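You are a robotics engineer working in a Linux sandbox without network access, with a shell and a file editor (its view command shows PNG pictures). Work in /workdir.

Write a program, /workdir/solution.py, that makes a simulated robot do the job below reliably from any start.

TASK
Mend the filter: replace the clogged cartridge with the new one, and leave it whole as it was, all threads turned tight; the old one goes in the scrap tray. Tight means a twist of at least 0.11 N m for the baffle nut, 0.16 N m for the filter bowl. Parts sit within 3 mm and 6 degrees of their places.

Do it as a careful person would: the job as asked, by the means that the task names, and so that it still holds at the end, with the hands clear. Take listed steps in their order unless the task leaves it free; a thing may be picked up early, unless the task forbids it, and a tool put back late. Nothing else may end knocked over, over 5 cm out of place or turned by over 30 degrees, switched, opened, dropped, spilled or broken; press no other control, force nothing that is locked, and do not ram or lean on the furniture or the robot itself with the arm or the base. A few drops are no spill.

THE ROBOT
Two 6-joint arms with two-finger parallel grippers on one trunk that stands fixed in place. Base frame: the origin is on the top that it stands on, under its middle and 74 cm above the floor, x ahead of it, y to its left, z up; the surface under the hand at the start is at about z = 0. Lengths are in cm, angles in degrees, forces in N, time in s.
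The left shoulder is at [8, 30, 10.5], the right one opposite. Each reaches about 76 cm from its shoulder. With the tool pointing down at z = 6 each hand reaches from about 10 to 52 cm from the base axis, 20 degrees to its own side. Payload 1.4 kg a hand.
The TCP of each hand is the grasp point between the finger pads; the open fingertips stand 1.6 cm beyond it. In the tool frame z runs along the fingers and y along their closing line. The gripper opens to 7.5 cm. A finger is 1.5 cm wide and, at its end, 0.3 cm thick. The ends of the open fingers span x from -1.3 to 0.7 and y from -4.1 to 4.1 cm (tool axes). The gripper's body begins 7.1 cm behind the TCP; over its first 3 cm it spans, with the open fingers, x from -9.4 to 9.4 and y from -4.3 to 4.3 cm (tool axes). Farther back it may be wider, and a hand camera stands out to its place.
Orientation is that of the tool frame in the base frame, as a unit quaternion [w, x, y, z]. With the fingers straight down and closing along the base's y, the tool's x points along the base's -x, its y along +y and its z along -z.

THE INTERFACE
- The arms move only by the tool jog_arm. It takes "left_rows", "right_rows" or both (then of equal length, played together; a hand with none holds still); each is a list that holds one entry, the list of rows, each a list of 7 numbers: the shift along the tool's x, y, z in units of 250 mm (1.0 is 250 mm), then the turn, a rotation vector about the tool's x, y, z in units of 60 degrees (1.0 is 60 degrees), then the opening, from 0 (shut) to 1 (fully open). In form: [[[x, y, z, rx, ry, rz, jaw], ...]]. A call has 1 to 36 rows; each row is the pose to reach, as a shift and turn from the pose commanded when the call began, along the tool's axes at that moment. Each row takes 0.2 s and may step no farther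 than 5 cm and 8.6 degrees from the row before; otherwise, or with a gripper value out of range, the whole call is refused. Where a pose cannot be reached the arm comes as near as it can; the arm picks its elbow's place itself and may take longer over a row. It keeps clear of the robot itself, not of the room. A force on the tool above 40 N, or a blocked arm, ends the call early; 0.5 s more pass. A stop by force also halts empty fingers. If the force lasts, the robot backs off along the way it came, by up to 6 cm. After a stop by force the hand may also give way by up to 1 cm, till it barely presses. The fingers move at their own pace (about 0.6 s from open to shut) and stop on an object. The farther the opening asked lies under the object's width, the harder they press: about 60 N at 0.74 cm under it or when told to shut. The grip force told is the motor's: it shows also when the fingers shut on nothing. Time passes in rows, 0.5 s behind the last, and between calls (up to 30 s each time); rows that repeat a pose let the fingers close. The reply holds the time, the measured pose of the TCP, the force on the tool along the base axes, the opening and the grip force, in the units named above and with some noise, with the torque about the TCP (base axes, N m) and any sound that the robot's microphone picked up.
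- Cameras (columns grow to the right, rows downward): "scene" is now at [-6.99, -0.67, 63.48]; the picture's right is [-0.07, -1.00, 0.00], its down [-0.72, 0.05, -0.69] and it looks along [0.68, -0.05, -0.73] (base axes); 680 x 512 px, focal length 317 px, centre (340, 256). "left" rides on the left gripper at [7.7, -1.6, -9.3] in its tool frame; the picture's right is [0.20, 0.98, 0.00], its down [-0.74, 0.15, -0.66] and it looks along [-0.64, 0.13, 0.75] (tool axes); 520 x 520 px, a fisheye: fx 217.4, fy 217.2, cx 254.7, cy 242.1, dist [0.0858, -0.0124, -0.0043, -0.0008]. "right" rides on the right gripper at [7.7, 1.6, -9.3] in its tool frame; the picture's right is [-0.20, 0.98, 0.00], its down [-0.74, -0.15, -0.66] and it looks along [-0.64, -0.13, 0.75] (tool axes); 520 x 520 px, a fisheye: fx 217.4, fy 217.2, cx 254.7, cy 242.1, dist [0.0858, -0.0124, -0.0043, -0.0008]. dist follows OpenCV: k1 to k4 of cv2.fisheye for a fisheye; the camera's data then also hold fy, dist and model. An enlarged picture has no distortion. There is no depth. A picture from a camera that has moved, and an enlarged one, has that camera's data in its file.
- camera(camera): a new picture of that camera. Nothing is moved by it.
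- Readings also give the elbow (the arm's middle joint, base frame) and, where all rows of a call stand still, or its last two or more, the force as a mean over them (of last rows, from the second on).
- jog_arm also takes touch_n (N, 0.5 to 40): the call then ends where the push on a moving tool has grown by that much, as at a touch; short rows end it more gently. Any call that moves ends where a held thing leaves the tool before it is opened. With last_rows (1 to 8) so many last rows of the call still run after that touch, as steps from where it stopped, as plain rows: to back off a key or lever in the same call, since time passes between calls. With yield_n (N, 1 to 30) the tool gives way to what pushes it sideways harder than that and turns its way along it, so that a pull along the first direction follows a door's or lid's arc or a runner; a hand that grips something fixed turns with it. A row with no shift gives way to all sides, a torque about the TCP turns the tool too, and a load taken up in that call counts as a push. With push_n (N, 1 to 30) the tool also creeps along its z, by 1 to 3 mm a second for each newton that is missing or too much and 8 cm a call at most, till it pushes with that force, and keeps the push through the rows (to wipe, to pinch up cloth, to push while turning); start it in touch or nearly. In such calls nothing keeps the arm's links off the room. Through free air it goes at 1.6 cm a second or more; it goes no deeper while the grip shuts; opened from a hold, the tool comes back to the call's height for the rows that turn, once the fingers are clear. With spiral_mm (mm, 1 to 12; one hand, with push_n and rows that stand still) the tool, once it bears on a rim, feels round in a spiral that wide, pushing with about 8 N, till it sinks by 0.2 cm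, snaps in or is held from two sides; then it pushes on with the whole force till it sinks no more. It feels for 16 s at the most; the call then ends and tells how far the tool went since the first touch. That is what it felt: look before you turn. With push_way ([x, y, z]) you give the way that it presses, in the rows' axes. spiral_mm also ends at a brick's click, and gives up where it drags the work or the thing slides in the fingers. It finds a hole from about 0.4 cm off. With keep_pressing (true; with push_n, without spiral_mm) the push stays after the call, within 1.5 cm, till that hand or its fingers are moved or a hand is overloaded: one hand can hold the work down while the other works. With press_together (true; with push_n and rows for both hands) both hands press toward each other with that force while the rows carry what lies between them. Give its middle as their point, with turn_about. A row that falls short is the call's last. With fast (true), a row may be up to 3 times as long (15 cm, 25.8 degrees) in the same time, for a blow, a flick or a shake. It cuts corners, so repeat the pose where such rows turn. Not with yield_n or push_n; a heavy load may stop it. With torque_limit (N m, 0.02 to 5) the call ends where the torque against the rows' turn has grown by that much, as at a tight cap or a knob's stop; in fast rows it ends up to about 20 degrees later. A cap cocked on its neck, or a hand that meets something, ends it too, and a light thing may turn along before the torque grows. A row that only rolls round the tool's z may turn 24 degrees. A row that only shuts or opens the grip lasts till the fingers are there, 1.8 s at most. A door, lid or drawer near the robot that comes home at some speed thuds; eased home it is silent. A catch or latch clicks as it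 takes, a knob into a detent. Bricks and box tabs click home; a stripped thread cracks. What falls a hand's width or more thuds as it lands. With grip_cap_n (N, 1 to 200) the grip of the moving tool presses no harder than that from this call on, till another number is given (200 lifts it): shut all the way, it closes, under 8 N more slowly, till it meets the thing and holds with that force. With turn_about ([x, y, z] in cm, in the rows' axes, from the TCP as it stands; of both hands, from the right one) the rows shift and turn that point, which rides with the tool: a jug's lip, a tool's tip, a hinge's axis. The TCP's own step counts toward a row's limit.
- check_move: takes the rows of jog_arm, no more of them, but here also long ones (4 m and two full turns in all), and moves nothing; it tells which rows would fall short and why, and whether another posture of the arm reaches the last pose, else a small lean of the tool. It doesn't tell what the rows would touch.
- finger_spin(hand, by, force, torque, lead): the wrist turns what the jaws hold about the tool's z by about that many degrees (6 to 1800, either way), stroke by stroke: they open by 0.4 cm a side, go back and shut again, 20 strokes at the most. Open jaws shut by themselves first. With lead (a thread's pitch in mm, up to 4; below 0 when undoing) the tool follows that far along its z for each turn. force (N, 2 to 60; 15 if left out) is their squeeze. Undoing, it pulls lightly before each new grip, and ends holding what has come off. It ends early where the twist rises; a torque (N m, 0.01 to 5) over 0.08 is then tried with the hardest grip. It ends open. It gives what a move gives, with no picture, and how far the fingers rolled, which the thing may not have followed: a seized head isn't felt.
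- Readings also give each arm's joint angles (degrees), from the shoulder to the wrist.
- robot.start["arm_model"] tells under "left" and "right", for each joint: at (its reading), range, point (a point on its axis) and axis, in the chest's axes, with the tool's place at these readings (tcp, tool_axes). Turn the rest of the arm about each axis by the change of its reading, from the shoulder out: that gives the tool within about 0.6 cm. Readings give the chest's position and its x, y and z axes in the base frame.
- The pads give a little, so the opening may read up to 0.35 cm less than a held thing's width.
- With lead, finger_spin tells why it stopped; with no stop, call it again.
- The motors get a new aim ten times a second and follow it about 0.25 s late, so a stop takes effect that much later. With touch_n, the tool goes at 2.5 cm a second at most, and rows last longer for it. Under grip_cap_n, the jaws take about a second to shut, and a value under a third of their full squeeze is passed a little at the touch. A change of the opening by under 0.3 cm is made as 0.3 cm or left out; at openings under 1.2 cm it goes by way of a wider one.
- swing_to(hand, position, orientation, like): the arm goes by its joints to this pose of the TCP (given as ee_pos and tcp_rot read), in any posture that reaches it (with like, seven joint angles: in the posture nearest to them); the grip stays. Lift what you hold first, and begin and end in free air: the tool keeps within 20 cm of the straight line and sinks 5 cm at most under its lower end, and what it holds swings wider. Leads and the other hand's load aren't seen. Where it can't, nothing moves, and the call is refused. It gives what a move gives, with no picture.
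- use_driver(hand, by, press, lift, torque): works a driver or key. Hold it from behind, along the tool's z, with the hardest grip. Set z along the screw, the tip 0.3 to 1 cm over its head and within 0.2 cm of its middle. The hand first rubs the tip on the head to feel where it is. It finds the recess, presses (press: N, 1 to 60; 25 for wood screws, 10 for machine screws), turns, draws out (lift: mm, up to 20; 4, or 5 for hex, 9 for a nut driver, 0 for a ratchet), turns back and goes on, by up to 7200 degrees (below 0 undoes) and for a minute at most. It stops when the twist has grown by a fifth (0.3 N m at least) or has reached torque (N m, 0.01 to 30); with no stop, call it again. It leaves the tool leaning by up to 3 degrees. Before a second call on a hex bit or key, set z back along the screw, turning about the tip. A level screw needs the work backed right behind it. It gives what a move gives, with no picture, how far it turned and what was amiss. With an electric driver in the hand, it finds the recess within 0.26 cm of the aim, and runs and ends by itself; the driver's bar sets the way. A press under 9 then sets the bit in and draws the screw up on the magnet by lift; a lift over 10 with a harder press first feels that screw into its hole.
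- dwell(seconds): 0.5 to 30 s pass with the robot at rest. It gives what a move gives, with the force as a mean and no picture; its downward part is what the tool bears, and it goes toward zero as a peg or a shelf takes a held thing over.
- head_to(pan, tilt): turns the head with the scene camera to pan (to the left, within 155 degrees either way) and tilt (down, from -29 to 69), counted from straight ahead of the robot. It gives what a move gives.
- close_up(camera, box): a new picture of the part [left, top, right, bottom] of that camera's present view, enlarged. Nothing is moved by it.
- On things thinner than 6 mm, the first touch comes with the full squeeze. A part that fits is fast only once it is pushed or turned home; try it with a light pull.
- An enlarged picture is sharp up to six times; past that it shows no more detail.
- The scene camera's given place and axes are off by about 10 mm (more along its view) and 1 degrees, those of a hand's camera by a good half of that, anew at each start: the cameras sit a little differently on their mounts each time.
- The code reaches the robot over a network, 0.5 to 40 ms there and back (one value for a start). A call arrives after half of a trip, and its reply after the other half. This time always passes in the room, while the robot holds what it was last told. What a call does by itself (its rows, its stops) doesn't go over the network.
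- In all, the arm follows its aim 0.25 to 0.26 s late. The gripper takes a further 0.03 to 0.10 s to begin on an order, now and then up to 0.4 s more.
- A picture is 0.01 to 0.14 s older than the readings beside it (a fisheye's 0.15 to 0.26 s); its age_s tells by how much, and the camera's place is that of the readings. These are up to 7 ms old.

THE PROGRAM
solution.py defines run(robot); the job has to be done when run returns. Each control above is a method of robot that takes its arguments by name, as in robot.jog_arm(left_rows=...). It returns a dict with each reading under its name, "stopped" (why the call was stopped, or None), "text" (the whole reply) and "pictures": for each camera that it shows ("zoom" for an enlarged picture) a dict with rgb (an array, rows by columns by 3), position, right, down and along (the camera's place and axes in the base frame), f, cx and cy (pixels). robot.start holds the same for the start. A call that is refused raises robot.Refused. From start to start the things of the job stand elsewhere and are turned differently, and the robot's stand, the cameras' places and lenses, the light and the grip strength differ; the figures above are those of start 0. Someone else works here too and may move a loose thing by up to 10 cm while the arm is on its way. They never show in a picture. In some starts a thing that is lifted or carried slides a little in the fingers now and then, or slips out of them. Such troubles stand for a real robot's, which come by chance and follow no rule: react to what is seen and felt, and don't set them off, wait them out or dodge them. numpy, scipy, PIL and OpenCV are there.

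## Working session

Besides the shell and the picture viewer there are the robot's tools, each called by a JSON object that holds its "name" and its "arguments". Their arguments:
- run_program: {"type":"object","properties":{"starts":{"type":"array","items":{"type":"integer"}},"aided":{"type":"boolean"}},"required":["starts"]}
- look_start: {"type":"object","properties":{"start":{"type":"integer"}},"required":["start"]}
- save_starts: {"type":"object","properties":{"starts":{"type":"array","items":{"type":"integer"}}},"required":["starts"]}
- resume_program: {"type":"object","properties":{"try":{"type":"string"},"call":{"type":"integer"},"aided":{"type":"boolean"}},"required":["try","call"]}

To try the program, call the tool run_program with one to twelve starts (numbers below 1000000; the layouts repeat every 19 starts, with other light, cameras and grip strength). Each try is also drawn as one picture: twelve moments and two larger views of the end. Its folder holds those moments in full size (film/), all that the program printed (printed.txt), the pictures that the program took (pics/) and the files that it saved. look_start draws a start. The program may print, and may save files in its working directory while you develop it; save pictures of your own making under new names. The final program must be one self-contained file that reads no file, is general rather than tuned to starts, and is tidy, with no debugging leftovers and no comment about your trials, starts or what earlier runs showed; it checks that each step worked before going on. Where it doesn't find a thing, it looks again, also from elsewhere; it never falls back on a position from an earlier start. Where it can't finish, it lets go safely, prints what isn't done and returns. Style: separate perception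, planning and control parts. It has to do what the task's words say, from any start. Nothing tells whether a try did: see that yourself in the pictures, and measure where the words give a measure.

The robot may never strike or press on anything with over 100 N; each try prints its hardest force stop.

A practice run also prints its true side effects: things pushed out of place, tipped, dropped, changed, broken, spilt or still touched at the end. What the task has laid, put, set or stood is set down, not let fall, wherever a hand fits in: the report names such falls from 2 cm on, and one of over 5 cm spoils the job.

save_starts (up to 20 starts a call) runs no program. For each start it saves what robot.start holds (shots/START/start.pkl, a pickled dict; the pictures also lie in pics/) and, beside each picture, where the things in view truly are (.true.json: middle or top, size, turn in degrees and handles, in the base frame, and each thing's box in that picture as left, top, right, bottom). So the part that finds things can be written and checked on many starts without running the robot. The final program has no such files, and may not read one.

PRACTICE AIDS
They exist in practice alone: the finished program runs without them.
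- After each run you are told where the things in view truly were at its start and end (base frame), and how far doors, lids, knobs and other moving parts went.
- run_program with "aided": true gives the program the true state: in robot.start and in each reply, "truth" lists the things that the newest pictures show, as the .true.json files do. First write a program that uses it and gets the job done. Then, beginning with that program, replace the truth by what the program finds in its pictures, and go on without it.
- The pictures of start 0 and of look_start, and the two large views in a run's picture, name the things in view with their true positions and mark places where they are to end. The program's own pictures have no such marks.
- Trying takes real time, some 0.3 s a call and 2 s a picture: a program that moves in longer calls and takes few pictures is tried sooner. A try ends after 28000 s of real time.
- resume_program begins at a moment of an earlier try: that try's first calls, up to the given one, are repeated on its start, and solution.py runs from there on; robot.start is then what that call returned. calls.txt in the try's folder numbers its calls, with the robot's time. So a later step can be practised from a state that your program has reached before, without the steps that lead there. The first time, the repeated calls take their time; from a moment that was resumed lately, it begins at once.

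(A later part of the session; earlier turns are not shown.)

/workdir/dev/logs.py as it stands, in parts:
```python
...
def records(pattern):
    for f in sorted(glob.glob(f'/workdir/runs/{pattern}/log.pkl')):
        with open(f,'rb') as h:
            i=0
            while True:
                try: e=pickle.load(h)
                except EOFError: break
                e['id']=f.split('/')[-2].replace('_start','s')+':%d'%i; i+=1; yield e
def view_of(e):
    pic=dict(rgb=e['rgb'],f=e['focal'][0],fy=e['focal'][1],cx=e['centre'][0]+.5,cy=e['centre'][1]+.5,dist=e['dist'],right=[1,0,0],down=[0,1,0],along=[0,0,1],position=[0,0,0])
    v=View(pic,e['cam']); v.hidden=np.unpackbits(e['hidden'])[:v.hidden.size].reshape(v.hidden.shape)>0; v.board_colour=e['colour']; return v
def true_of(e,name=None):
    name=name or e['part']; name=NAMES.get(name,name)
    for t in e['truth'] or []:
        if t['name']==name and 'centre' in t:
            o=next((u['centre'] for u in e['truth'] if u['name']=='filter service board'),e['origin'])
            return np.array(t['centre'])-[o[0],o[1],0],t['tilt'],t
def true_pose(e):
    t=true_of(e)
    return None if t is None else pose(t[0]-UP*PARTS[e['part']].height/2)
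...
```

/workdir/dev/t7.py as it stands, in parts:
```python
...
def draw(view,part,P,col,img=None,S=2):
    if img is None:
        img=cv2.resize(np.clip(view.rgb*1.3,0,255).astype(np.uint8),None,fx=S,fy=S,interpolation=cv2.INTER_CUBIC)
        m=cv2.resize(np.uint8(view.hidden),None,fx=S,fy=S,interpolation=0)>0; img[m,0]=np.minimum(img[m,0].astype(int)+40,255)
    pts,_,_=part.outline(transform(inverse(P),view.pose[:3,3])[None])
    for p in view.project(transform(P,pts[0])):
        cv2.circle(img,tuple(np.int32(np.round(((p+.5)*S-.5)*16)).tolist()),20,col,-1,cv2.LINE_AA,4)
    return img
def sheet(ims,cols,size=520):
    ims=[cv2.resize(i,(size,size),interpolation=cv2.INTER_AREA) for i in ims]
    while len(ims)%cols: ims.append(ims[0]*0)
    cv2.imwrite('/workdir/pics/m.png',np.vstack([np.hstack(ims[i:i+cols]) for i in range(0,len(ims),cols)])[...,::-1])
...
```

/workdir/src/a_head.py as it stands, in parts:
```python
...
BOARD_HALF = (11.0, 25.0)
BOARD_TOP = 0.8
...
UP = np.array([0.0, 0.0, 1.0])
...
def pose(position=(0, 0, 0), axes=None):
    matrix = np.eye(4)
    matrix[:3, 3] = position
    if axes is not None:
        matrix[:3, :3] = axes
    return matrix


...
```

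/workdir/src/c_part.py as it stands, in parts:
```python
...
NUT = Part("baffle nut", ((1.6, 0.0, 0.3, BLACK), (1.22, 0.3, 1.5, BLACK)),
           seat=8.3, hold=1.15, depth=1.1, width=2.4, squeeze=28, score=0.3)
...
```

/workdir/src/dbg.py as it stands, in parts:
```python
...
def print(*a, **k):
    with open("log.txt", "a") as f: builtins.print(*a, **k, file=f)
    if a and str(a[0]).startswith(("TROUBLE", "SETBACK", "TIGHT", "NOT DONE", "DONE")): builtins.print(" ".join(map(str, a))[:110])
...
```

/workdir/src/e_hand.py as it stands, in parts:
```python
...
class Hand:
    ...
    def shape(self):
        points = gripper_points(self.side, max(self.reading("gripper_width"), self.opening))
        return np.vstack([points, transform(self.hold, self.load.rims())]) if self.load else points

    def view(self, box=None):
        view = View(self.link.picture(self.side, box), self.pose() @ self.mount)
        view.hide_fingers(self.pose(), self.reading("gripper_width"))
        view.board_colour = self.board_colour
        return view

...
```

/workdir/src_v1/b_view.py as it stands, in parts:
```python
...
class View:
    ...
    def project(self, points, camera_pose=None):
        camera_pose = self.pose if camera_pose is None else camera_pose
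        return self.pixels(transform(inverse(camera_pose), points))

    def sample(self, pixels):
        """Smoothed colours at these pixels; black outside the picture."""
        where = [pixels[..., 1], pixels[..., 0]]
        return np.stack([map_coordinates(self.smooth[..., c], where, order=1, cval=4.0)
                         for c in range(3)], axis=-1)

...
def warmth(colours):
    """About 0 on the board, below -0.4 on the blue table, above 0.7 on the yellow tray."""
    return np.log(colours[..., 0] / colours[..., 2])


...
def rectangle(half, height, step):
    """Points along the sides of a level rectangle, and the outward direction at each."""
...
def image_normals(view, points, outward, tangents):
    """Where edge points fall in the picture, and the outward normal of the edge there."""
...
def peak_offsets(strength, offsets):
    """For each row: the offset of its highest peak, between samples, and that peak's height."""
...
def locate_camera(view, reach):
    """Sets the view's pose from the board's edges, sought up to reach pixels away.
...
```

View /workdir/pics/m.png

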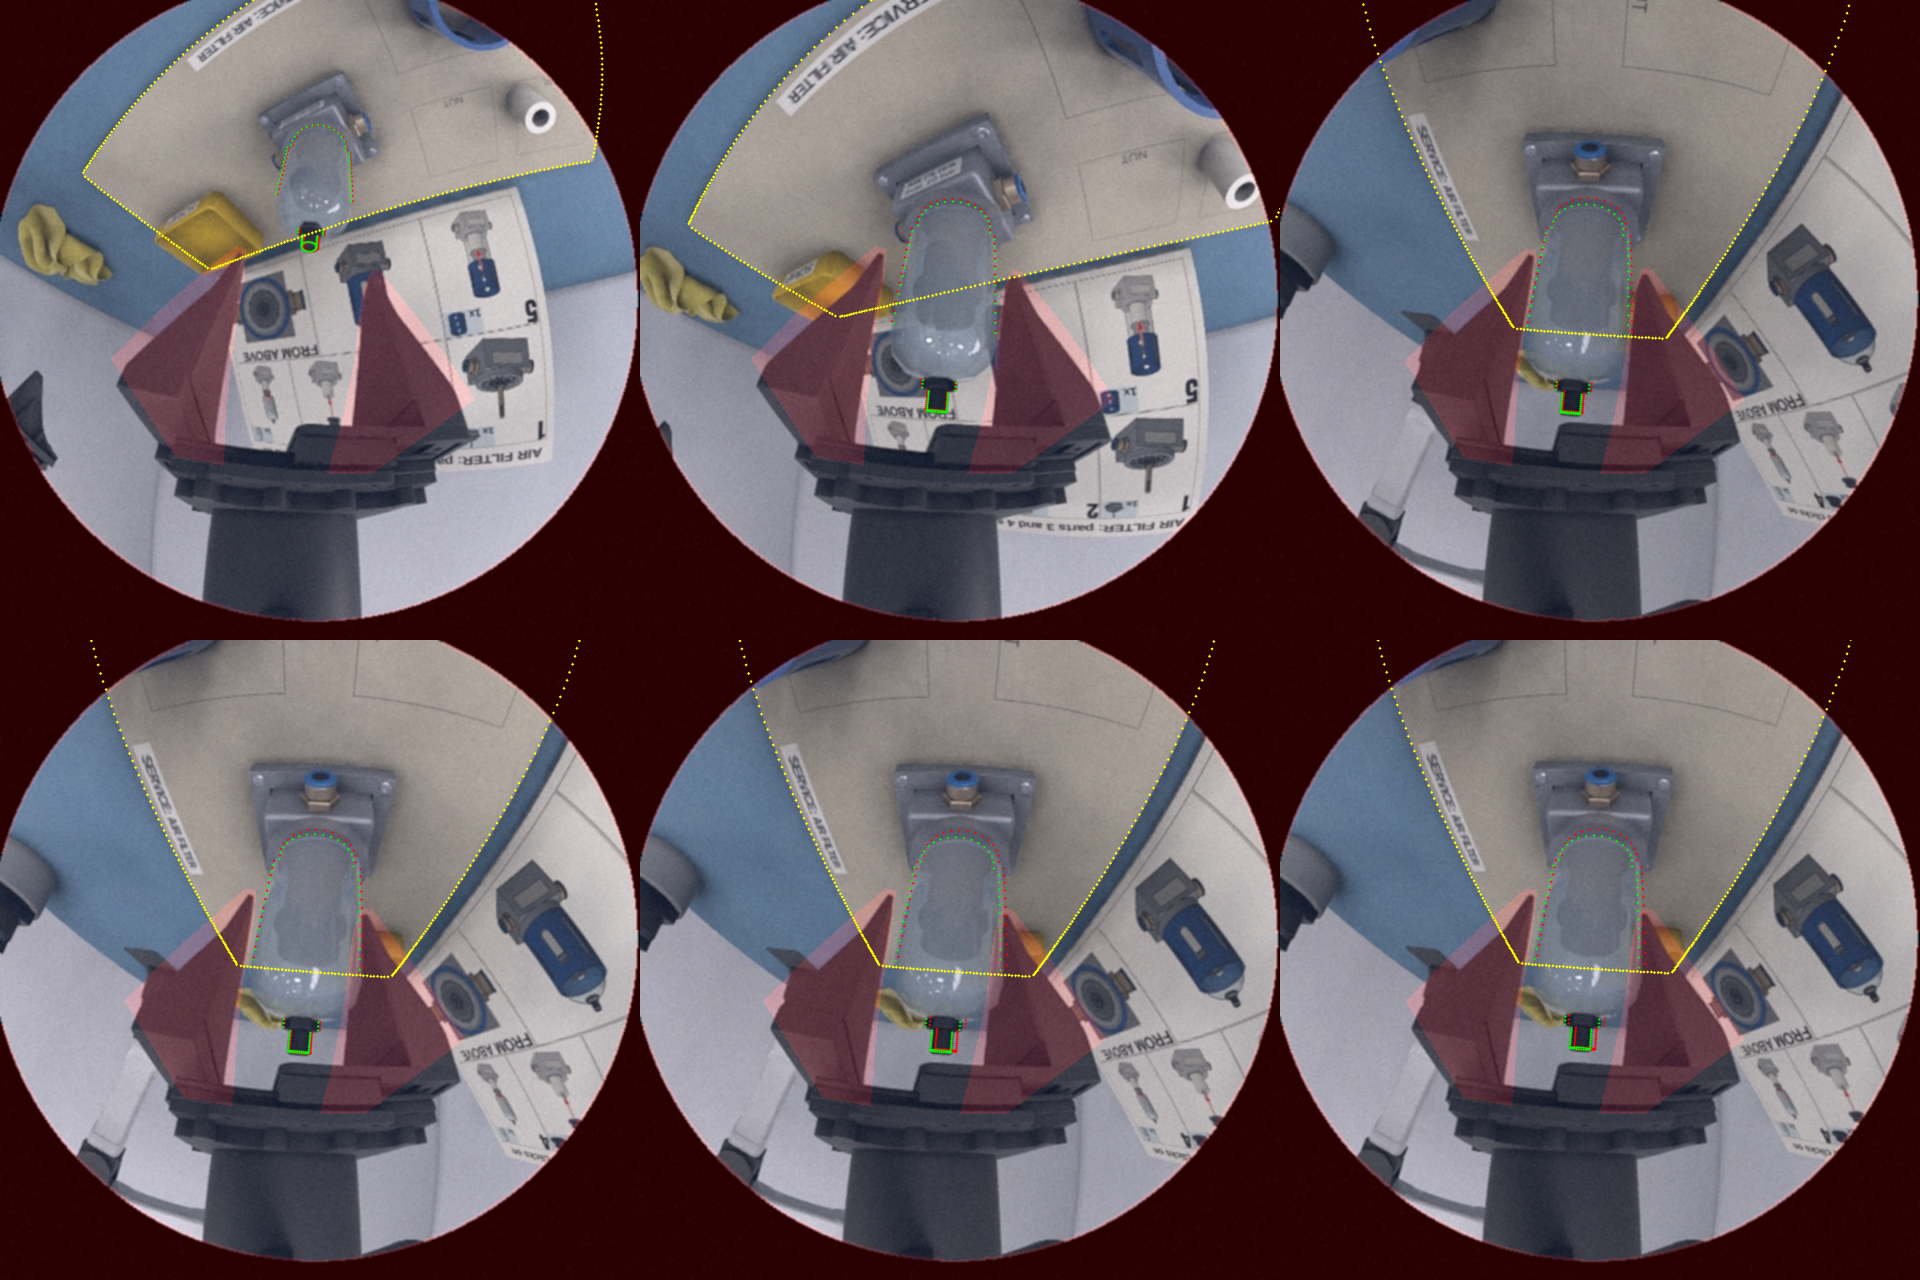

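```bash
cd /workdir; cat > dev/t19.py <<'E'
from logs import *
ims=[]
def box(img,v,half,z,col,S):
    pts,_=rectangle(half,z,0.25)
    for p in v.project(pts): cv2.circle(img,tuple(np.int32(((p+.5)*S-.5)*16).tolist()),14,col,-1,cv2.LINE_AA,4)
k=0
for e in records('031_start6'):
    if e['name']=='confirm' and e['part'] in('filter bowl','bowl guard') and e['t']>50:
        k+=1
        if k not in(2,4,5,6): continue
        v=view_of(e); S=6
        img=cv2.resize(np.clip(v.rgb*1.5,0,255).astype(np.uint8),None,fx=S,fy=S,interpolation=cv2.INTER_CUBIC)
        box(img,v,(3.65,3.65),0.8,(255,0,0),S); box(img,v,(3.65,3.65),1.9,(0,255,0),S)
        c=v.project(np.array([0,0,2.]))*S
        ims.append(cv2.getRectSubPix(img,(800,800),tuple(map(float,c))))
for e in records('031_start2'):
    if e['name']=='confirm' and e['part']=='baffle nut' and e['t']>693 and len(ims)<6 and e['place'][0,3]>-5:
        v=view_of(e); ims.append(draw(v,NUT,true_pose(e),(255,0,0)))
sheet(ims[:6],3,640)
E
cd dev; python3 t19.py; cat ../shots/6/pics/*scene.true.json | head -c 1500
```

```text
{"time_s": 0.0, "things": [{"name": "cartridge", "centre": [36.8, 20.2, 2.5], "size": [2.6, 2.6, 3.4], "yaw": -144.0, "tilt": 0, "foot_top_z": [0.8, 4.2], "box": [276, 211, 288, 227]}, {"name": "baffle nut", "centre": [34.0, 4.0, 9.0], "size": [3.2, 3.2, 1.5], "yaw": -90.0, "tilt": 0, "foot_top_z": [8.3, 9.8], "box": [337, 212, 351, 221]}, {"name": "filter bowl", "centre": [34.0, 4.0, 9.0], "size": [4.4, 4.4, 9.4], "yaw": -90.0, "tilt": 0, "foot_top_z": [4.3, 13.7], "box": [335, 203, 354, 232]}, {"name": "bowl guard", "centre": [34.0, 4.0, 7.9], "size": [5.2, 5.2, 5.8], "yaw": -90.0, "tilt": 0, "foot_top_z": [5.0, 10.8], "box": [333, 205, 356, 238]}, {"name": "scrap tray", "top": [38.5, -13.5, 1.2], "size": [10.4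, 7.9], "yaw": -90.0}, {"name": "scrap tray", "centre": [38.5, -13.5, 2.2], "size": [11.0, 8.5, 2.8], "yaw": -90.0, "tilt": 0, "foot_top_z": [0.8, 3.6], "box": [391, 211, 438, 247]}, {"name": "yellow cloth", "centre": [26.6, -43.0, 1.7], "corners": [[21.8, -52.1, 0.1], [34.6, -48.5, 0.1], [36.7, -40.4, 0.8], [21.7, -32.9, 0.1]], "top_z": 5.5, "own_corners": [[36.7, -40.4, 0.8], [34.6, -48.5, 0.1], [21.4, -46.5, 0.1], [21.7, -32.9, 0.1]], "lies_open": 0.29, "box": [499, 249, 592, 326]}, {"name": "grey t-shirt", "centre": [30.7, 51.7, 4.4], "corners": [[23.2, 58.0, 6.1], [23.6, 42.7, 0.3], [45.5, 45.2, 0.7], [40.8, 60.2, 0.2]], "top_z": 14.4, "own_corners": [[31.6, 42.3, 0.4], [28.8, 52.7, 0.2], [43.6, 43.6, 1.2], [24.8, 44.8, 0.1]], "lies_open": 0.12, "neck": [34.0, 62
```

View /workdir/pics/m.png

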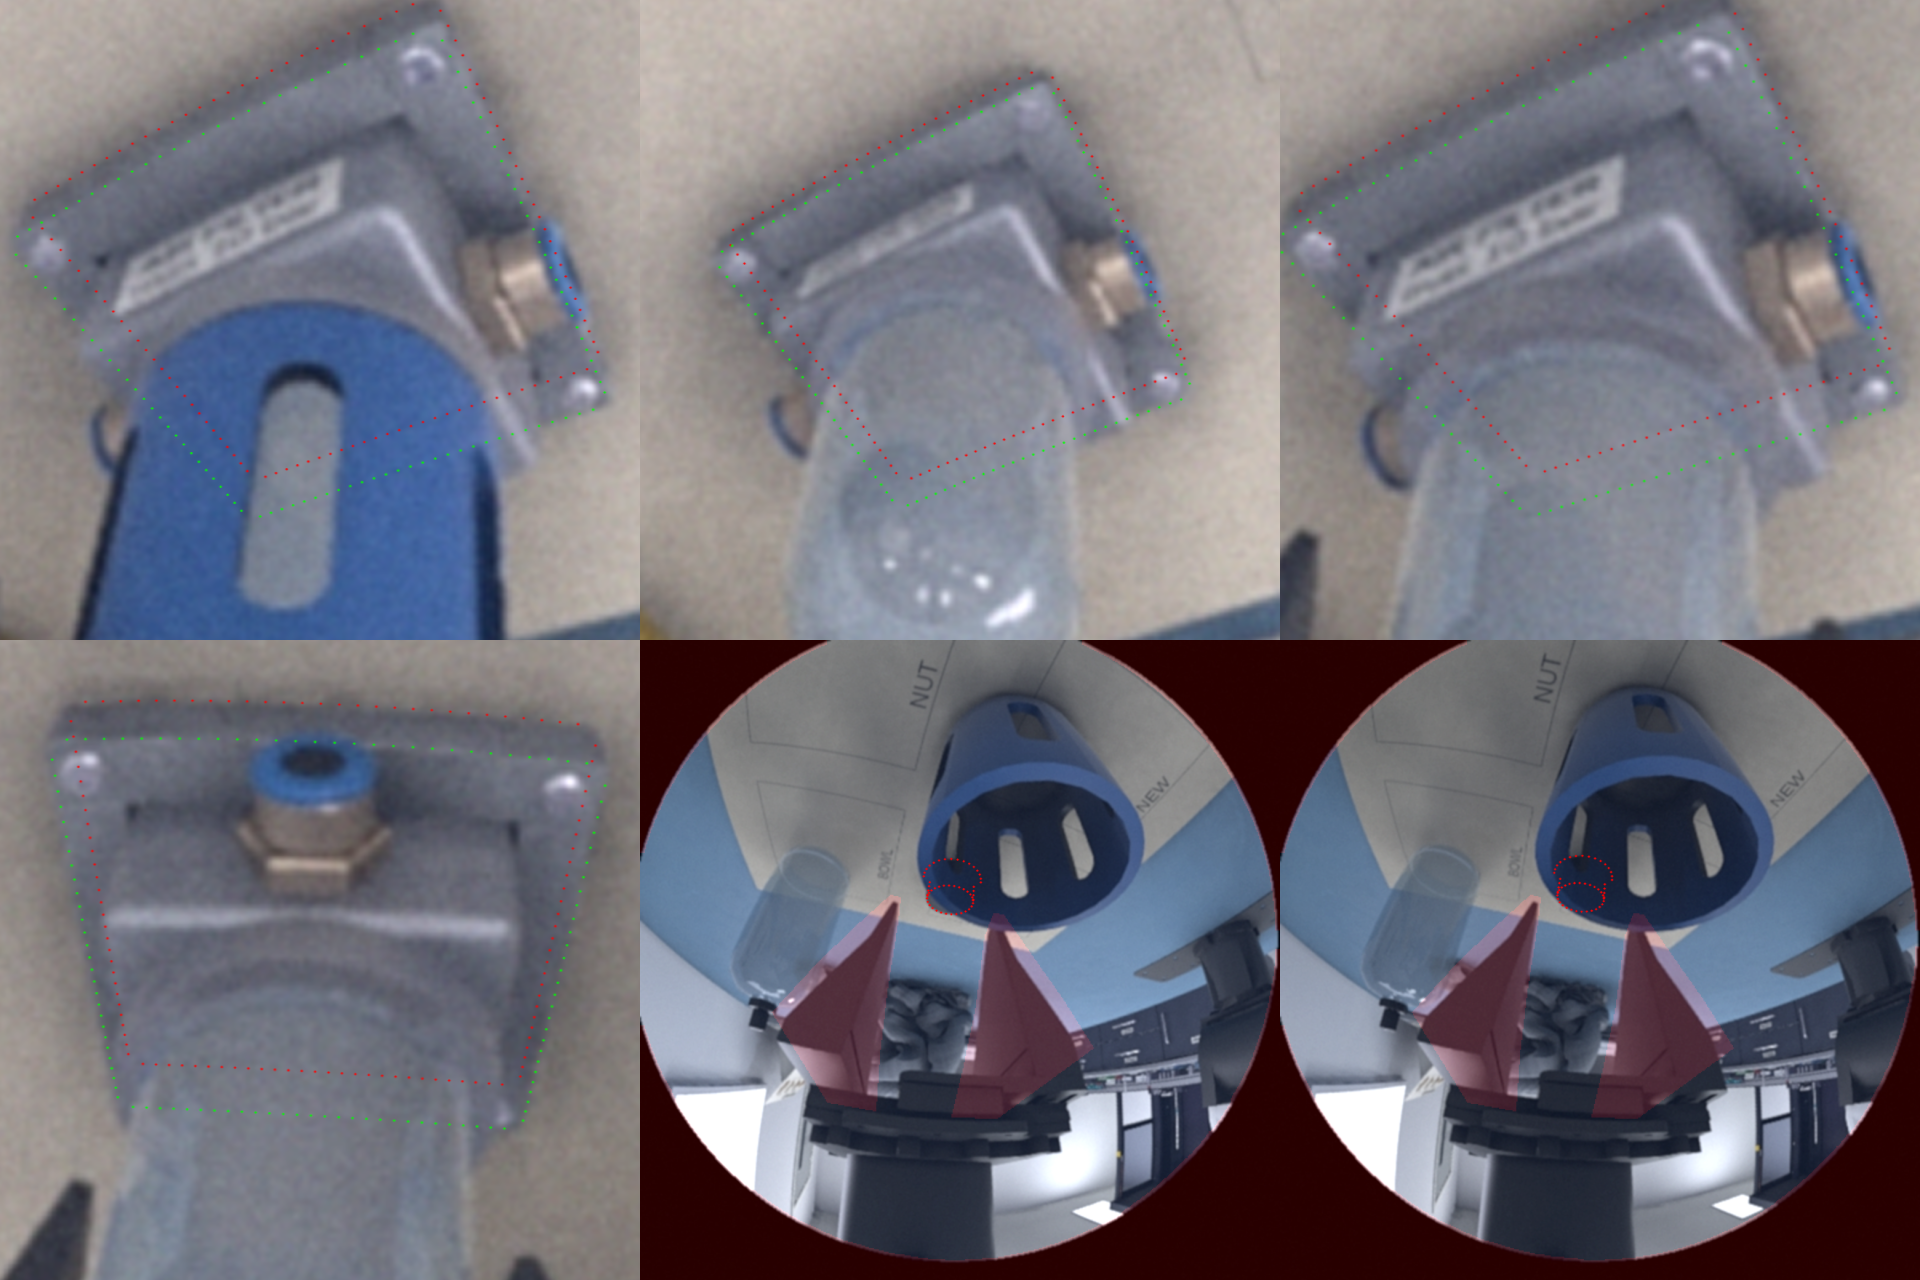

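```bash
cd /workdir; for r in 030_start5 031_start8 031_start2 031_start12; do echo == $r; grep -E "HOLD|SEAT|set down|STEP|TIGHT" runs/$r/log.txt | sed -E 's/ +/ /g; s/cpu.*//; s/ y-?[0-9.]+ t/ t/g' | cut -c1-150; done
```

```text
== 030_start5
== 031_start8
STEP take_off bowl guard t69 
 HOLD bowl guard [-0.42 0.07 0.3 ] [1.8 1.7] score 0.68 expected ERR [ 0.63 0.01 -0.38] t0 fit ERR [ 0.3 0.06 -0.08] t0
set down at -0.33
STEP take_off filter bowl t111 
 HOLD filter bowl [-0.37 0.11 0.24] [ 1.7 -4.5] score 0.49 expected ERR [ 0.58 -0.05 -0.23] t1 fit ERR [-0.16 -0.03 -0. ] t1
set down at -0.18
STEP take_off baffle nut t285 
 HOLD baffle nut [ 0.18 0.04 -0.01] [2. 0.5] score 0.54 expected ERR [ 0.27 0.27 -0.06] t1 fit ERR [ 0.43 0.16 -0.07] t1
set down at -0.15
STEP take_off clogged cartridge t554 
 HOLD clogged cartridge [-0.49 0.02 0.27] [1.8 8.2] score 0.55 expected ERR [ 0.11 -0.02 -0.02] t2 fit ERR [-0.14 -0.06 0.23] t2
set down at -0.19
STEP put_on new cartridge t602 
 HOLD new cartridge [-0.3 0. 0.16] [-1.2 1. ] score 0.40 expected ERR [ 0.03 0.48 -0.03] t0 fit ERR [0.09 0.74 0.12] t0
 HOLD new cartridge [-0.61 -0.01 0.18] [-2. 6.4] score 0.35 expected ERR [ 0.35 -0.02 0.05] t1 fit ERR [0.06 0.29 0.21] t1
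 SEAT new cartridge 0 0 above rest 0.72
 SEAT new cartridge 0.12 0 above rest 0.71
 SEAT new cartridge 0.12 60 above rest 0.72
 SEAT new cartridge 0.12 120 above rest 0.71
 SEAT new cartridge 0.12 180 above rest 0.69
 SEAT new cartridge 0.12 240 above rest 0.69
 SEAT new cartridge 0.12 300 above rest 0.71
 SEAT new cartridge 0.25 0 above rest 0.67
 SEAT new cartridge 0.25 60 above rest -0.01
STEP put_on baffle nut t722 
 HOLD baffle nut [-0.75 -0.16 0.19] [ 2. -0.3] score 0.31 expected ERR [0.08 0.25 0.09] t0 fit ERR [-0.11 1.01 0.28] t0
 HOLD baffle nut [ 0.15 0.15 -0.12] [ 0.1 -0.8] score 0.47 expected ERR [0.08 0.16 0.11] t0 fit ERR [ 0.28 0.18 -0.01] t0
 SEAT baffle nut 0 0 above rest 0.06
TIGHT after 2182 [ 0.02 0. 0. 0.04 0.03 0.08 -0.03 0.04 0.02 0. 0.03 0.01
STEP put_on filter bowl t1015 
 HOLD filter bowl [-0.03 0.09 0. ] [ 1.2 -3.9] score 0.48 expected ERR [0.24 0.03 0.03] t1 fit ERR [-0.11 0.04 0.03] t1
 HOLD filter bowl [-0.05 0.16 -0.02] [ 1.6 -3.2] score 0.50 expected ERR [0.04 0.02 0.14] t1 fit ERR [-0.18 0.25 0.11] t1
 SEAT filter bowl 0 0 above rest 0.18
TIGHT after 1080 [0.03 0.01 0.03 0. 0.03 0.06 0.02 0.06 0.06]
STEP put_on bowl guard t1186 
 HOLD bowl guard [ 0.03 0.01 -0.19] [-0.2 0.2] score 0.72 expected ERR [0.43 0.12 0.01] t0 fit ERR [ 0.47 0.13 -0.17] t0
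 HOLD bowl guard [-0.04 0.02 -0.16] [0.1 2.8] score 0.70 expected ERR [-0.23 -0.05 0.3 ] t0 fit ERR [-0.14 -0.11 0.14] t0
 SEAT bowl guard 0 0 above rest 6.31
 SEAT bowl guard 0.12 0 above rest 6.31
 SEAT bowl guard 0.12 60 above rest 0.40
STEP end t1263 
== 031_start2
STEP take_off bowl guard t71 
 HOLD bowl guard [-0.17 0.01 0.26] [-0.6 1.9] score 0.72 expected ERR [ 0.12 0.01 -0.19] t0 fit ERR [0.06 0.05 0.07] t0
set down at -0.24
STEP take_off filter bowl t113 
 HOLD filter bowl [-0.42 0.01 0.13] [-0.4 5.3] score 0.52 expected ERR [ 0.41 0.05 -0.15] t1 fit ERR [ 0.43 0.1 -0.04] t1
set down at -0.21
STEP take_off baffle nut t282 
 HOLD baffle nut [ 0.07 0.05 -0.06] [2. 0.1] score 0.62 expected ERR [ 0.61 0.15 -0.15] t0 fit ERR [ 0.67 0.19 -0.21] t0
set down at -0.16
STEP take_off clogged cartridge t575 
 HOLD clogged cartridge [-0.52 -0.04 -0. ] [-0.6 9.3] score 0.60 expected ERR [ 0.45 -0.11 0.02] t1 fit ERR [ 0.2 -0.12 -0.01] t1
set down at 0.07
STEP put_on new cartridge t611 
 HOLD new cartridge [0.12 0.04 0.01] [0.5 3.1] score 0.39 expected ERR [ 0.04 -0.06 -0.1 ] t0 fit ERR [ 0.25 -0.03 -0.1 ] t0
 HOLD new cartridge [ 0.18 -0.01 -0.03] [-1. 2.4] score 0.39 expected ERR [-0.13 0.05 -0.04] t1 fit ERR [ 0.09 -0.06 -0.07] t1
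 SEAT new cartridge 0 0 above rest 0.62
 SEAT new cartridge 0.12 0 above rest 0.62
 SEAT new cartridge 0.12 60 above rest 0.61
 SEAT new cartridge 0.12 120 above rest 0.63
 SEAT new cartridge 0.12 180 above rest -0.08
STEP put_on baffle nut t693 
== 031_start12
STEP take_off bowl guard t76 
 HOLD bowl guard [-0.27 -0. 0.18] [-1.5 2.6] score 0.70 expected ERR [ 0.18 -0.06 -0.12] t0 fit ERR [0.05 0.03 0.06] t0
set down at -0.22
STEP take_off filter bowl t118 
 HOLD filter bowl [ 0.04 0.04 -0.03] [0.2 1.6] score 0.49 expected ERR [ 0.14 0.03 -0.09] t0 fit ERR [ 0.31 0.08 -0.12] t0
set down at -0.12
STEP take_off baffle nut t284 
 HOLD baffle nut [0.25 0.08 0.07] [ 0.9 -0.2] score 0.60 expected ERR [ 0.43 0.1 -0.31] t0 fit ERR [ 0.65 0.23 -0.23] t0
set down at -0.33
STEP take_off clogged cartridge t553 
 HOLD clogged cartridge [-0.32 0.05 0.01] [0.8 8.6] score 0.54 expected ERR [ 0.36 -0.13 -0.12] t0 fit ERR [ 0.3 -0.1 -0.12] t0
set down at -0.12
STEP put_on new cartridge t592 
 HOLD new cartridge [-0.21 0.01 0.2 ] [0.9 1.5] score 0.39 expected ERR [-0.09 -0.13 -0.07] t0 fit ERR [-0.07 0.03 0.14] t0
 HOLD new cartridge [-0.05 0.03 -0.14] [-1.9 12.5] score 0.30 expected ERR [ 0.06 -0.1 -0.13] t0 fit ERR [ 0.37 -0.19 -0.31] t0
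 SEAT new cartridge 0 0 above rest -0.19
STEP put_on baffle nut t631 grep: runs/030_start5/log.txt: No such file or directory
```

```bash
cd /workdir; cat > dev/t20.py <<'E'
from logs import *
import collections
def silhouette(half,foot,top,step,eye):
    p,o=rectangle(half,top,step)
    facing=((eye-p)*o).sum(1)>0
    p[facing,2]=foot
    return p,o,facing
def measure(view,points,outward,tangents,span=3):
    pixels, normals = image_normals(view, points, outward, tangents)
    offsets = np.arange(-span - 4, span + 4.1, 0.5)
    colours = view.sample(pixels[:, None] + offsets[:, None] * normals[:, None])
    tint, lit = warmth(colours), colours.max(axis=-1) > 22
    inner, outer = tint[:, :-12], tint[:, 12:]
    is_rim = ((inner > -0.25) & (inner < 0.5) & (outer < inner - DT) & lit[:, :-12] & lit[:, 12:])
    fall = (colours[:, 5:-7, 0] - colours[:, 7:-5, 0]) * is_rim
    found, height = peak_offsets(fall, offsets[6:-6])
    return found,height>4
DT=0.22
if __name__=='__main__':
  for e in records('031_start[28]'):
    if e['name'] not in('confirm','holdfish') or e['dist'] is None: continue
    v=view_of(e); g=v.pose.copy(); c=locate_camera(v,8)
    if c is None: print(e['id'],'none'); continue
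    eye=v.pose[:3,3]
    out=[]
    p,o,f=silhouette(BOARD_HALF,0,BOARD_TOP,.5,eye); p0=p.copy(); p0[:,2]=BOARD_TOP
    side=np.argmax(np.abs(o[:,:2]),1)*2+(o.sum(1)>0)
    a,s=measure(v,p0,o,np.cross(UP,o),8); b,s2=measure(v,p,o,np.cross(UP,o),8)
    for k in range(4):
        m=(side==k)&s
        if m.sum()>5: out.append('%s%d:%.1f%s'%('-x +x -y +y'.split()[k],m.sum(),np.median(a[m]),'(F%.1f)'%np.median(b[(side==k)&s2]) if f[m].any() else ''))
    DT=0.12
    p,o,f=silhouette((3.65,3.65),BOARD_TOP,1.9,.25,eye)
    side=np.argmax(np.abs(o[:,:2]),1)*2+(o.sum(1)>0)
    a,s=measure(v,p,np.where(f[:,None],UP,-o),np.cross(UP,o),4)
    DT=.22
    out.append('|')
    for k in range(4):
        m=(side==k)&s
        if m.sum()>4: out.append('%s%d:%.1f%s'%('-x +x -y +y'.split()[k],m.sum(),np.median(a[m]),'F' if f[m].any() else ''))
    if int(e['id'].split(':')[1])%3==0: print(e['id'][4:],e['part'][:6],eye.round(0),'sd %.2f'%np.sqrt(np.trace(c[:3,:3])),' '.join(out))
E
cd dev; python3 t20.py
```

```text
(no output)
```

```bash
cd /workdir/dev; echo "from builtins import print" >> logs.py; rm -f log.txt; python3 t20.py
```

```text
2:3 bowl g [  3. -14.  12.] sd 0.17 -x39:0.0 +x46:-0.0 +y20:0.0 | -x8:-0.9 +x7:-0.6
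2:6 bowl g [-7. 15. 11.] sd 0.17 -x55:-0.0 +x40:-0.0 -y23:-0.0 | +x8:-0.5 +y21:-3.4F
2:9 bowl g [-10.   4.  16.] sd 0.05 -x50:-0.0 +x50:-0.0 -y24:0.0 +y10:0.1 | -x20:-0.5F +y16:-2.1F
2:12 bowl g [-13.  13.  15.] sd 0.05 -x49:-0.0(F-1.4) +x48:0.0 +y43:0.0 | -x28:0.7F +x6:-0.6 -y8:-0.2 +y28:0.3F
2:15 filter [-1. 11. 14.] sd 0.29 -x57:0.0 +x53:0.0 | -x16:-1.2 +x18:0.5 +y27:1.0F
2:18 filter [-1. 10. 15.] sd 0.29 -x60:-0.0 +x53:-0.0 | -x15:0.3 +x19:-1.2 +y20:-1.7F
2:21 filter [-4. 18. 18.] sd 0.41 +x50:0.0 +y31:-0.0 |
2:24 baffle [-1. 11. 16.] sd 0.12 -x67:0.0 +x60:-0.0 -y13:0.0 | -x16:-0.5 +x17:0.0 +y25:-1.0F
2:27 baffle [-1. 11. 16.] sd 0.12 -x67:0.0 +x59:-0.0 -y14:0.0 | -x13:-0.2 +x19:-0.8 +y28:-1.6F
2:30 baffle [-1. 11. 17.] sd 0.12 -x67:0.0 +x60:-0.0 -y14:0.0 | -x18:0.6 +x18:-0.6 +y21:-1.5F
2:36 clogge [-10.   5.  14.] sd 0.11 -x52:-0.0 +x52:-0.0 -y24:0.0 | -x19:0.1F -y6:-1.3 +y6:-1.6F
2:39 scrap  [ -6. -18.  13.] sd 0.29 +x69:0.0 -y32:-0.0 | +x11:-1.0 -y28:-1.1F
2:42 new ca [-4.  7. 10.] sd 0.50 +x68:-0.0 | +x7:-2.0
2:45 new ca [-10.   4.  19.] sd 0.06 -x49:-0.0 +x64:-0.0 -y26:0.0 | -x21:-0.5F +x13:-1.8 -y5:-1.6 +y13:1.0F
2:48 baffle [-18.  17.  11.] sd 0.14 -x35:-0.0(F-8.1) +x20:0.0 +y43:0.0 | -x13:2.3F +x5:-0.4 +y28:-2.6F
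8:3 bowl g [  4. -13.  11.] sd 0.17 -x38:-0.0 +x43:0.0 +y21:0.0 |
8:6 bowl g [-7. 15. 12.] sd 0.17 -x54:-0.0 +x46:-0.0 -y23:-0.0 | -x17:-0.1F +x10:-0.5 -y5:0.9 +y26:-3.0F
8:9 bowl g [-9.  5. 16.] sd 0.12 -x52:0.0 +x52:-0.0 -y25:0.0 | -x23:0.1F -y11:1.1 +y16:-1.2F
8:12 bowl g [-18.  19.  16.] sd 0.10 -x37:-0.0(F-3.3) +x53:0.0 -y7:-0.1 +y43:-0.0 | -x28:0.2F +x9:-0.1 -y6:0.5 +y28:-0.1F
8:15 filter [ 0. 10. 15.] sd 0.30 -x51:-0.0 +x53:0.0 | -x20:-0.6 +x26:-0.2 +y24:-1.0F
8:18 filter [-0. 10. 15.] sd 0.29 -x52:-0.0 +x55:0.0 | -x18:-0.8 +x25:0.1 +y23:0.4F
8:21 filter [-4. 20. 19.] sd 0.41 +x70:0.0 +y31:0.0 | +x24:-0.5 +y14:-0.1F
8:24 baffle [ 0. 11. 17.] sd 0.19 -x66:0.0 +x56:-0.0 -y13:0.0 | -x20:0.2 +x23:-0.9 -y5:0.3 +y24:-1.9F
8:27 baffle [-0. 11. 17.] sd 0.19 -x66:0.0 +x56:-0.0 -y13:-0.0 | -x21:-0.9 +x25:0.1 +y28:-0.9F
8:30 baffle [ 0. 11. 18.] sd 0.19 -x66:-0.0 +x59:0.0 -y13:-0.0 | -x21:-0.8 +x25:0.1 -y6:-0.6 +y26:-0.7F
8:36 clogge [-6. -7. 13.] sd 0.14 -x41:-0.0 +x59:-0.0 +y18:-0.0 | -x20:-0.3F +x9:-0.5 -y9:0.7F +y5:0.6
8:39 scrap  [ -5. -17.  13.] sd 0.41 +x52:-0.0 -y16:-0.0 | +x12:0.6 -y19:0.8F
8:42 new ca [-1. 26. 10.] sd 0.30 -x31:-0.1 +x28:0.0 -y11:-0.0 | -x23:1.5 +x28:-1.9
8:45 new ca [-9.  5. 20.] sd 0.12 -x52:-0.0 +x61:-0.0 -y24:0.0 | -x27:0.2F +x12:-1.0 -y16:0.8 +y16:-2.0F
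8:48 baffle [-17.  14.  11.] sd 0.09 -x55:0.0(F-4.4) +x35:-0.0 -y26:0.0 | -x21:1.0F +x8:0.1 +y20:-1.2F
8:51 baffle [-1. 20.  6.] sd 0.33 -x75:0.0 +x52:-0.0 | -x17:-1.5 +x26:0.3 -y5:-2.7 +y12:-1.0F
8:54 baffle [-11.   7.  16.] sd 0.13 -x45:0.0 +x66:-0.0 -y24:0.0 | -x25:0.3F -y13:1.1 +y20:-2.4F
8:57 baffle [-11.  -6.  14.] sd 0.14 -x31:-0.0 +x77:0.0 +y20:0.0 | -x25:-0.2F +x6:-0.3 -y13:1.2F +y8:-1.2
8:60 filter [-4. 20. 19.] sd 0.41 +x74:0.0 +y32:-0.0 | +x27:-0.7 +y16:0.3F
8:66 filter [-9. -5. 15.] sd 0.08 -x40:0.0 +x50:-0.0 +y34:-0.0 | -x23:-0.2F +x5:-0.4 -y11:-2.5F +y8:0.2
8:69 bowl g [-19.  19.  16.] sd 0.10 -x40:0.0(F-3.3) +x53:0.0 -y10:-0.1 +y43:-0.0 | -x28:0.1F +x7:0.0 -y6:0.3 +y28:-0.1F
8:75 bowl g [-9.  5. 23.] sd 0.12 -x49:-0.0 +x66:0.0 -y24:0.0 | -x25:-0.4F +x8:-0.3 -y14:-0.2 +y21:-1.8F
```

```bash
cd /workdir; ls runs/031_start12/film | head -20; python3 - <<'E'
import cv2,glob
f=sorted(glob.glob('/workdir/runs/031_start12/film/*'))
ims=[cv2.imread(x) for x in f if x.endswith(('png','jpg'))]
print([i.shape for i in ims][:3],len(ims))
im=cv2.imread('/workdir/runs/031_start12/film.png'); print(im.shape)
h=im.shape[0]
cv2.imwrite('/workdir/pics/m.png',im[int(h*.58):])
E
```

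```text
00_0s.png
01_32s.png
02_60s.png
03_92s.png
04_118s.png
05_154s.png
06_215s.png
07_273s.png
08_339s.png
09_424s.png
10_558s.png
11_646s.png
[(400, 640, 3), (400, 640, 3), (400, 640, 3)] 12
(1000, 1280, 3)
```

View /workdir/pics/m.png

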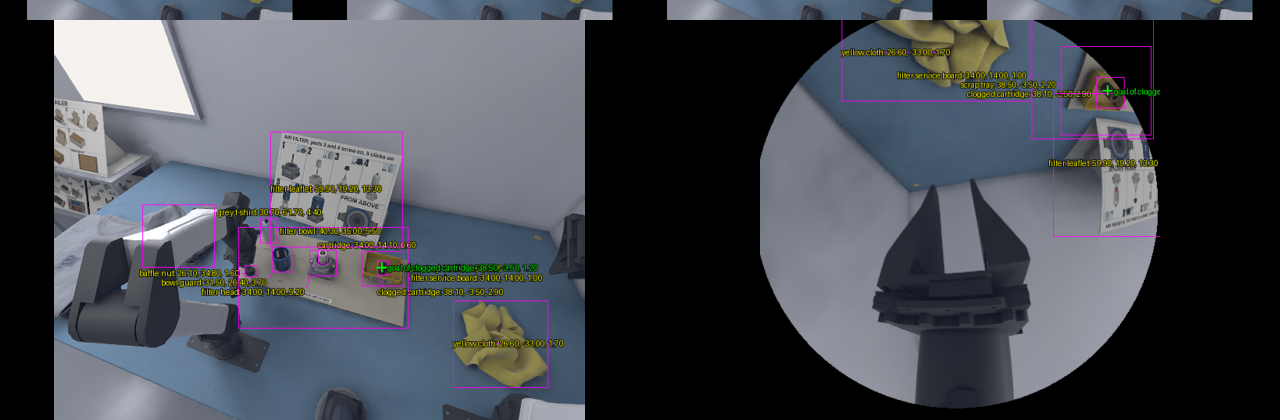

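```bash
cd /workdir/dev; python3 - <<'E'
from logs import *
for e in records('031_start2'):
    if 570<e['t']<705:
        t=true_of(e,'baffle nut'); print(e['t'],e['name'],e['part'],e['cam'][:3,3].round(0),None if t is None else (t[0].round(1),t[2]['yaw']))
E
cd ..; for r in 031_start8 031_start12 031_start2; do awk '/STEP put_on new/{on=1} on{print}' runs/$r/log.txt | grep -E "CONFIRM|STEP" | awk '/STEP/{n=0} n++<3' | sed -E 's/ +/ /g' | cut -c1-110; done; awk '/STEP put_on baffle/{on=1} on{print}' runs/031_start2/log.txt | head -4 | cut -c1-150; grep -n "t69[0-9]" runs/031_start2/log.txt | cut -c1-100
```

```text
575.1 confirm baffle nut [-18.  17.  11.] (array([-8.1, 20.9,  1.6]), -162.0)
579.9 confirm clogged cartridge [-10.   5.  18.] (array([-8.1, 20.9,  1.6]), -162.0)
584.0 confirm clogged cartridge [-10.   5.  14.] (array([-8.1, 20.9,  1.6]), -162.0)
597.2 holdfish clogged cartridge [ -6. -18.  13.] (array([-8.1, 20.9,  1.6]), -162.0)
597.2 hold clogged cartridge [ -6. -18.  13.] (array([-8.1, 20.9,  1.6]), -162.0)
597.2 confirm scrap tray [ -6. -18.  13.] (array([-8.1, 20.9,  1.6]), -162.0)
611.3 confirm clogged cartridge [ -6. -18.  13.] (array([-8.1, 20.9,  1.6]), -162.0)
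616.4 confirm new cartridge [-4.  7. 13.] (array([-8.1, 20.9,  1.6]), -162.0)
620.0 confirm new cartridge [-4.  7. 10.] (array([-8.1, 20.9,  1.6]), -162.0)
626.7 holdfish new cartridge [-4.  7. 10.] (array([-8.1, 20.9,  1.6]), -162.0)
626.7 hold new cartridge [-4.  7. 10.] (array([-8.1, 20.9,  1.6]), -162.0)
630.3 holdfish new cartridge [-10.   4.  19.] (array([-8.1, 20.9,  1.6]), -162.0)
630.3 hold new cartridge [-10.   4.  19.] (array([-8.1, 20.9,  1.6]), -162.0)
693.0 confirm new cartridge [-10.   4.  18.] (array([-8.1, 20.9,  1.6]), -162.0)
697.8 confirm baffle nut [-18.  17.  11.] (array([-2.1, 19.4,  1.6]), -152.0)
697.8 search baffle nut [-18.  17.  11.] (array([-2.1, 19.4,  1.6]), -152.0)
703.0 confirm baffle nut [ 1.  9. 11.] (array([-2.1, 19.4,  1.6]), -152.0)
703.0 search baffle nut [ 1.  9. 11.] (array([-2.1, 19.4,  1.6]), -152.0)
STEP put_on new cartridge t602 cpu 14 head (array([0. , 0. , 5.2]), -89.0, 0)
 CONFIRM new cartridge [-0.05 13.64 0.8 ] score 0.50 ERR [0.05 0.24 0. ] y-106.0 t0
 CONFIRM new cartridge [ 0.05 13.61 0.8 ] score 0.42 ERR [0.15 0.21 0. ] y-106.0 t0
STEP put_on baffle nut t722 cpu 16 head (array([0. , 0. , 5.2]), -89.0, 0)
 CONFIRM baffle nut [-6.97 8.24 0.8 ] score 0.02 ERR [-8.27 1.34 -0.05] y-16.0 t0
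 CONFIRM baffle nut [1.29 7.27 0.8 ] score 0.52 ERR [-0.01 0.37 -0.05] y-16.0 t0
STEP put_on filter bowl t1015 cpu 22 head (array([0. , 0. , 5.2]), -91.0, 0)
 CONFIRM filter bowl [ 6.03 21.09 0.8 ] score 0.56 ERR [ 0.03 -0.01 0. ] y129.0 t0
 CONFIRM filter bowl [ 6.16 21.1 0.8 ] score 0.49 ERR [ 0.16 -0. 0. ] y129.0 t0
STEP put_on bowl guard t1186 cpu 24 head (array([0. , 0. , 5.2]), -91.0, 0)
 CONFIRM bowl guard [-8.16 19.27 0.8 ] score 0.63 ERR [-0.06 0.07 0. ] y-58.0 t0
 CONFIRM bowl guard [-7.8 19.34 0.8 ] score 0.52 ERR [0.3 0.14 0. ] y-58.0 t0
STEP end t1263 cpu 26 head (array([0. , 0. , 5.2]), -90.0, 0)
STEP put_on new cartridge t592 cpu 13 head (array([0. , 0. , 5.2]), -89.0, 0)
 CONFIRM new cartridge [-5.04 -7.38 0.8 ] score 0.43 ERR [-0.04 -0.08 0. ] y-6.0 t0
 CONFIRM new cartridge [-5.05 -7.42 0.8 ] score 0.36 ERR [-0.05 -0.12 0. ] y-6.0 t0
STEP put_on baffle nut t631 cpu 15 head (array([0. , 0. , 5.2]), -89.0, 0)
 CONFIRM baffle nut [-7.63 20.87 0.8 ] score 0.49 ERR [ 0.37 0.07 -0.05] y29.0 t0
 CONFIRM baffle nut [-7.59 20.87 0.8 ] score 0.52 ERR [ 0.41 0.07 -0.05] y29.0 t0
STEP put_on new cartridge t611 cpu 13 head (array([-0.1, 0. , 5.2]), -90.0, 0)
 CONFIRM new cartridge [6.7 8.63 0.8 ] score 0.45 ERR [0.1 0.03 0. ] y-75.0 t0
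 CONFIRM new cartridge [6.75 8.56 0.8 ] score 0.23 ERR [ 0.15 -0.04 0. ] y-75.0 t0
STEP put_on baffle nut t693 cpu 15 head (array([0. , 0. , 5.2]), -90.0, 0)
 CONFIRM baffle nut [-7.2 20.71 0.8 ] score 0.02 ERR [-5.1 1.31 -0.05] y-152.0 t0
 CONFIRM baffle nut [-2.57 19.21 0.8 ] score 0.09 ERR [-0.47 -0.19 -0.05] y-152.0 t0
STEP put_on baffle nut t693 cpu 15 head (array([0. , 0. , 5.2]), -90.0, 0)
PLAN baffle nut left lean 20 yaw 14 merit 1.00
   l t698 18 [-8.17 20.90 5.07 y14 l20 s0] lag [-0.12 -0.01 0.08|0.1 0.3 0.2] F 1 0 0.5 Tz 0.02 w 4.77 0 
  fix l [0.19 0.19 -0.09|-0.2 -0.1 -0.2] sd 0.14
451:   l t690 3 [-0.26 0.08 7.69 y-31 l20 s-0] lag [-0.13 -0.02 0.14|0.1 0.2 -0.2] F -3 2 5.4 Tz -0.
453:   l t691 1 [-0.26 0.09 7.74 y-31 l20 s-0] lag [-0.13 -0.01 0.19|0.1 0.2 -0.2] F 0 0 0.0 Tz 0.02
454:   l t693 4 [-0.05 -0.01 11.88 y-31 l20 s0] lag [0.21 -0.11 -0.32|0.2 -0.6 0.5] F -0 0 -1.3 Tz 0
457:STEP put_on baffle nut t693 cpu 15 head (array([0. , 0. , 5.2]), -90.0, 0)
459:   l t698 18 [-8.17 20.90 5.07 y14 l20 s0] lag [-0.12 -0.01 0.08|0.1 0.3 0.2] F 1 0 0.5 Tz 0.02 
```

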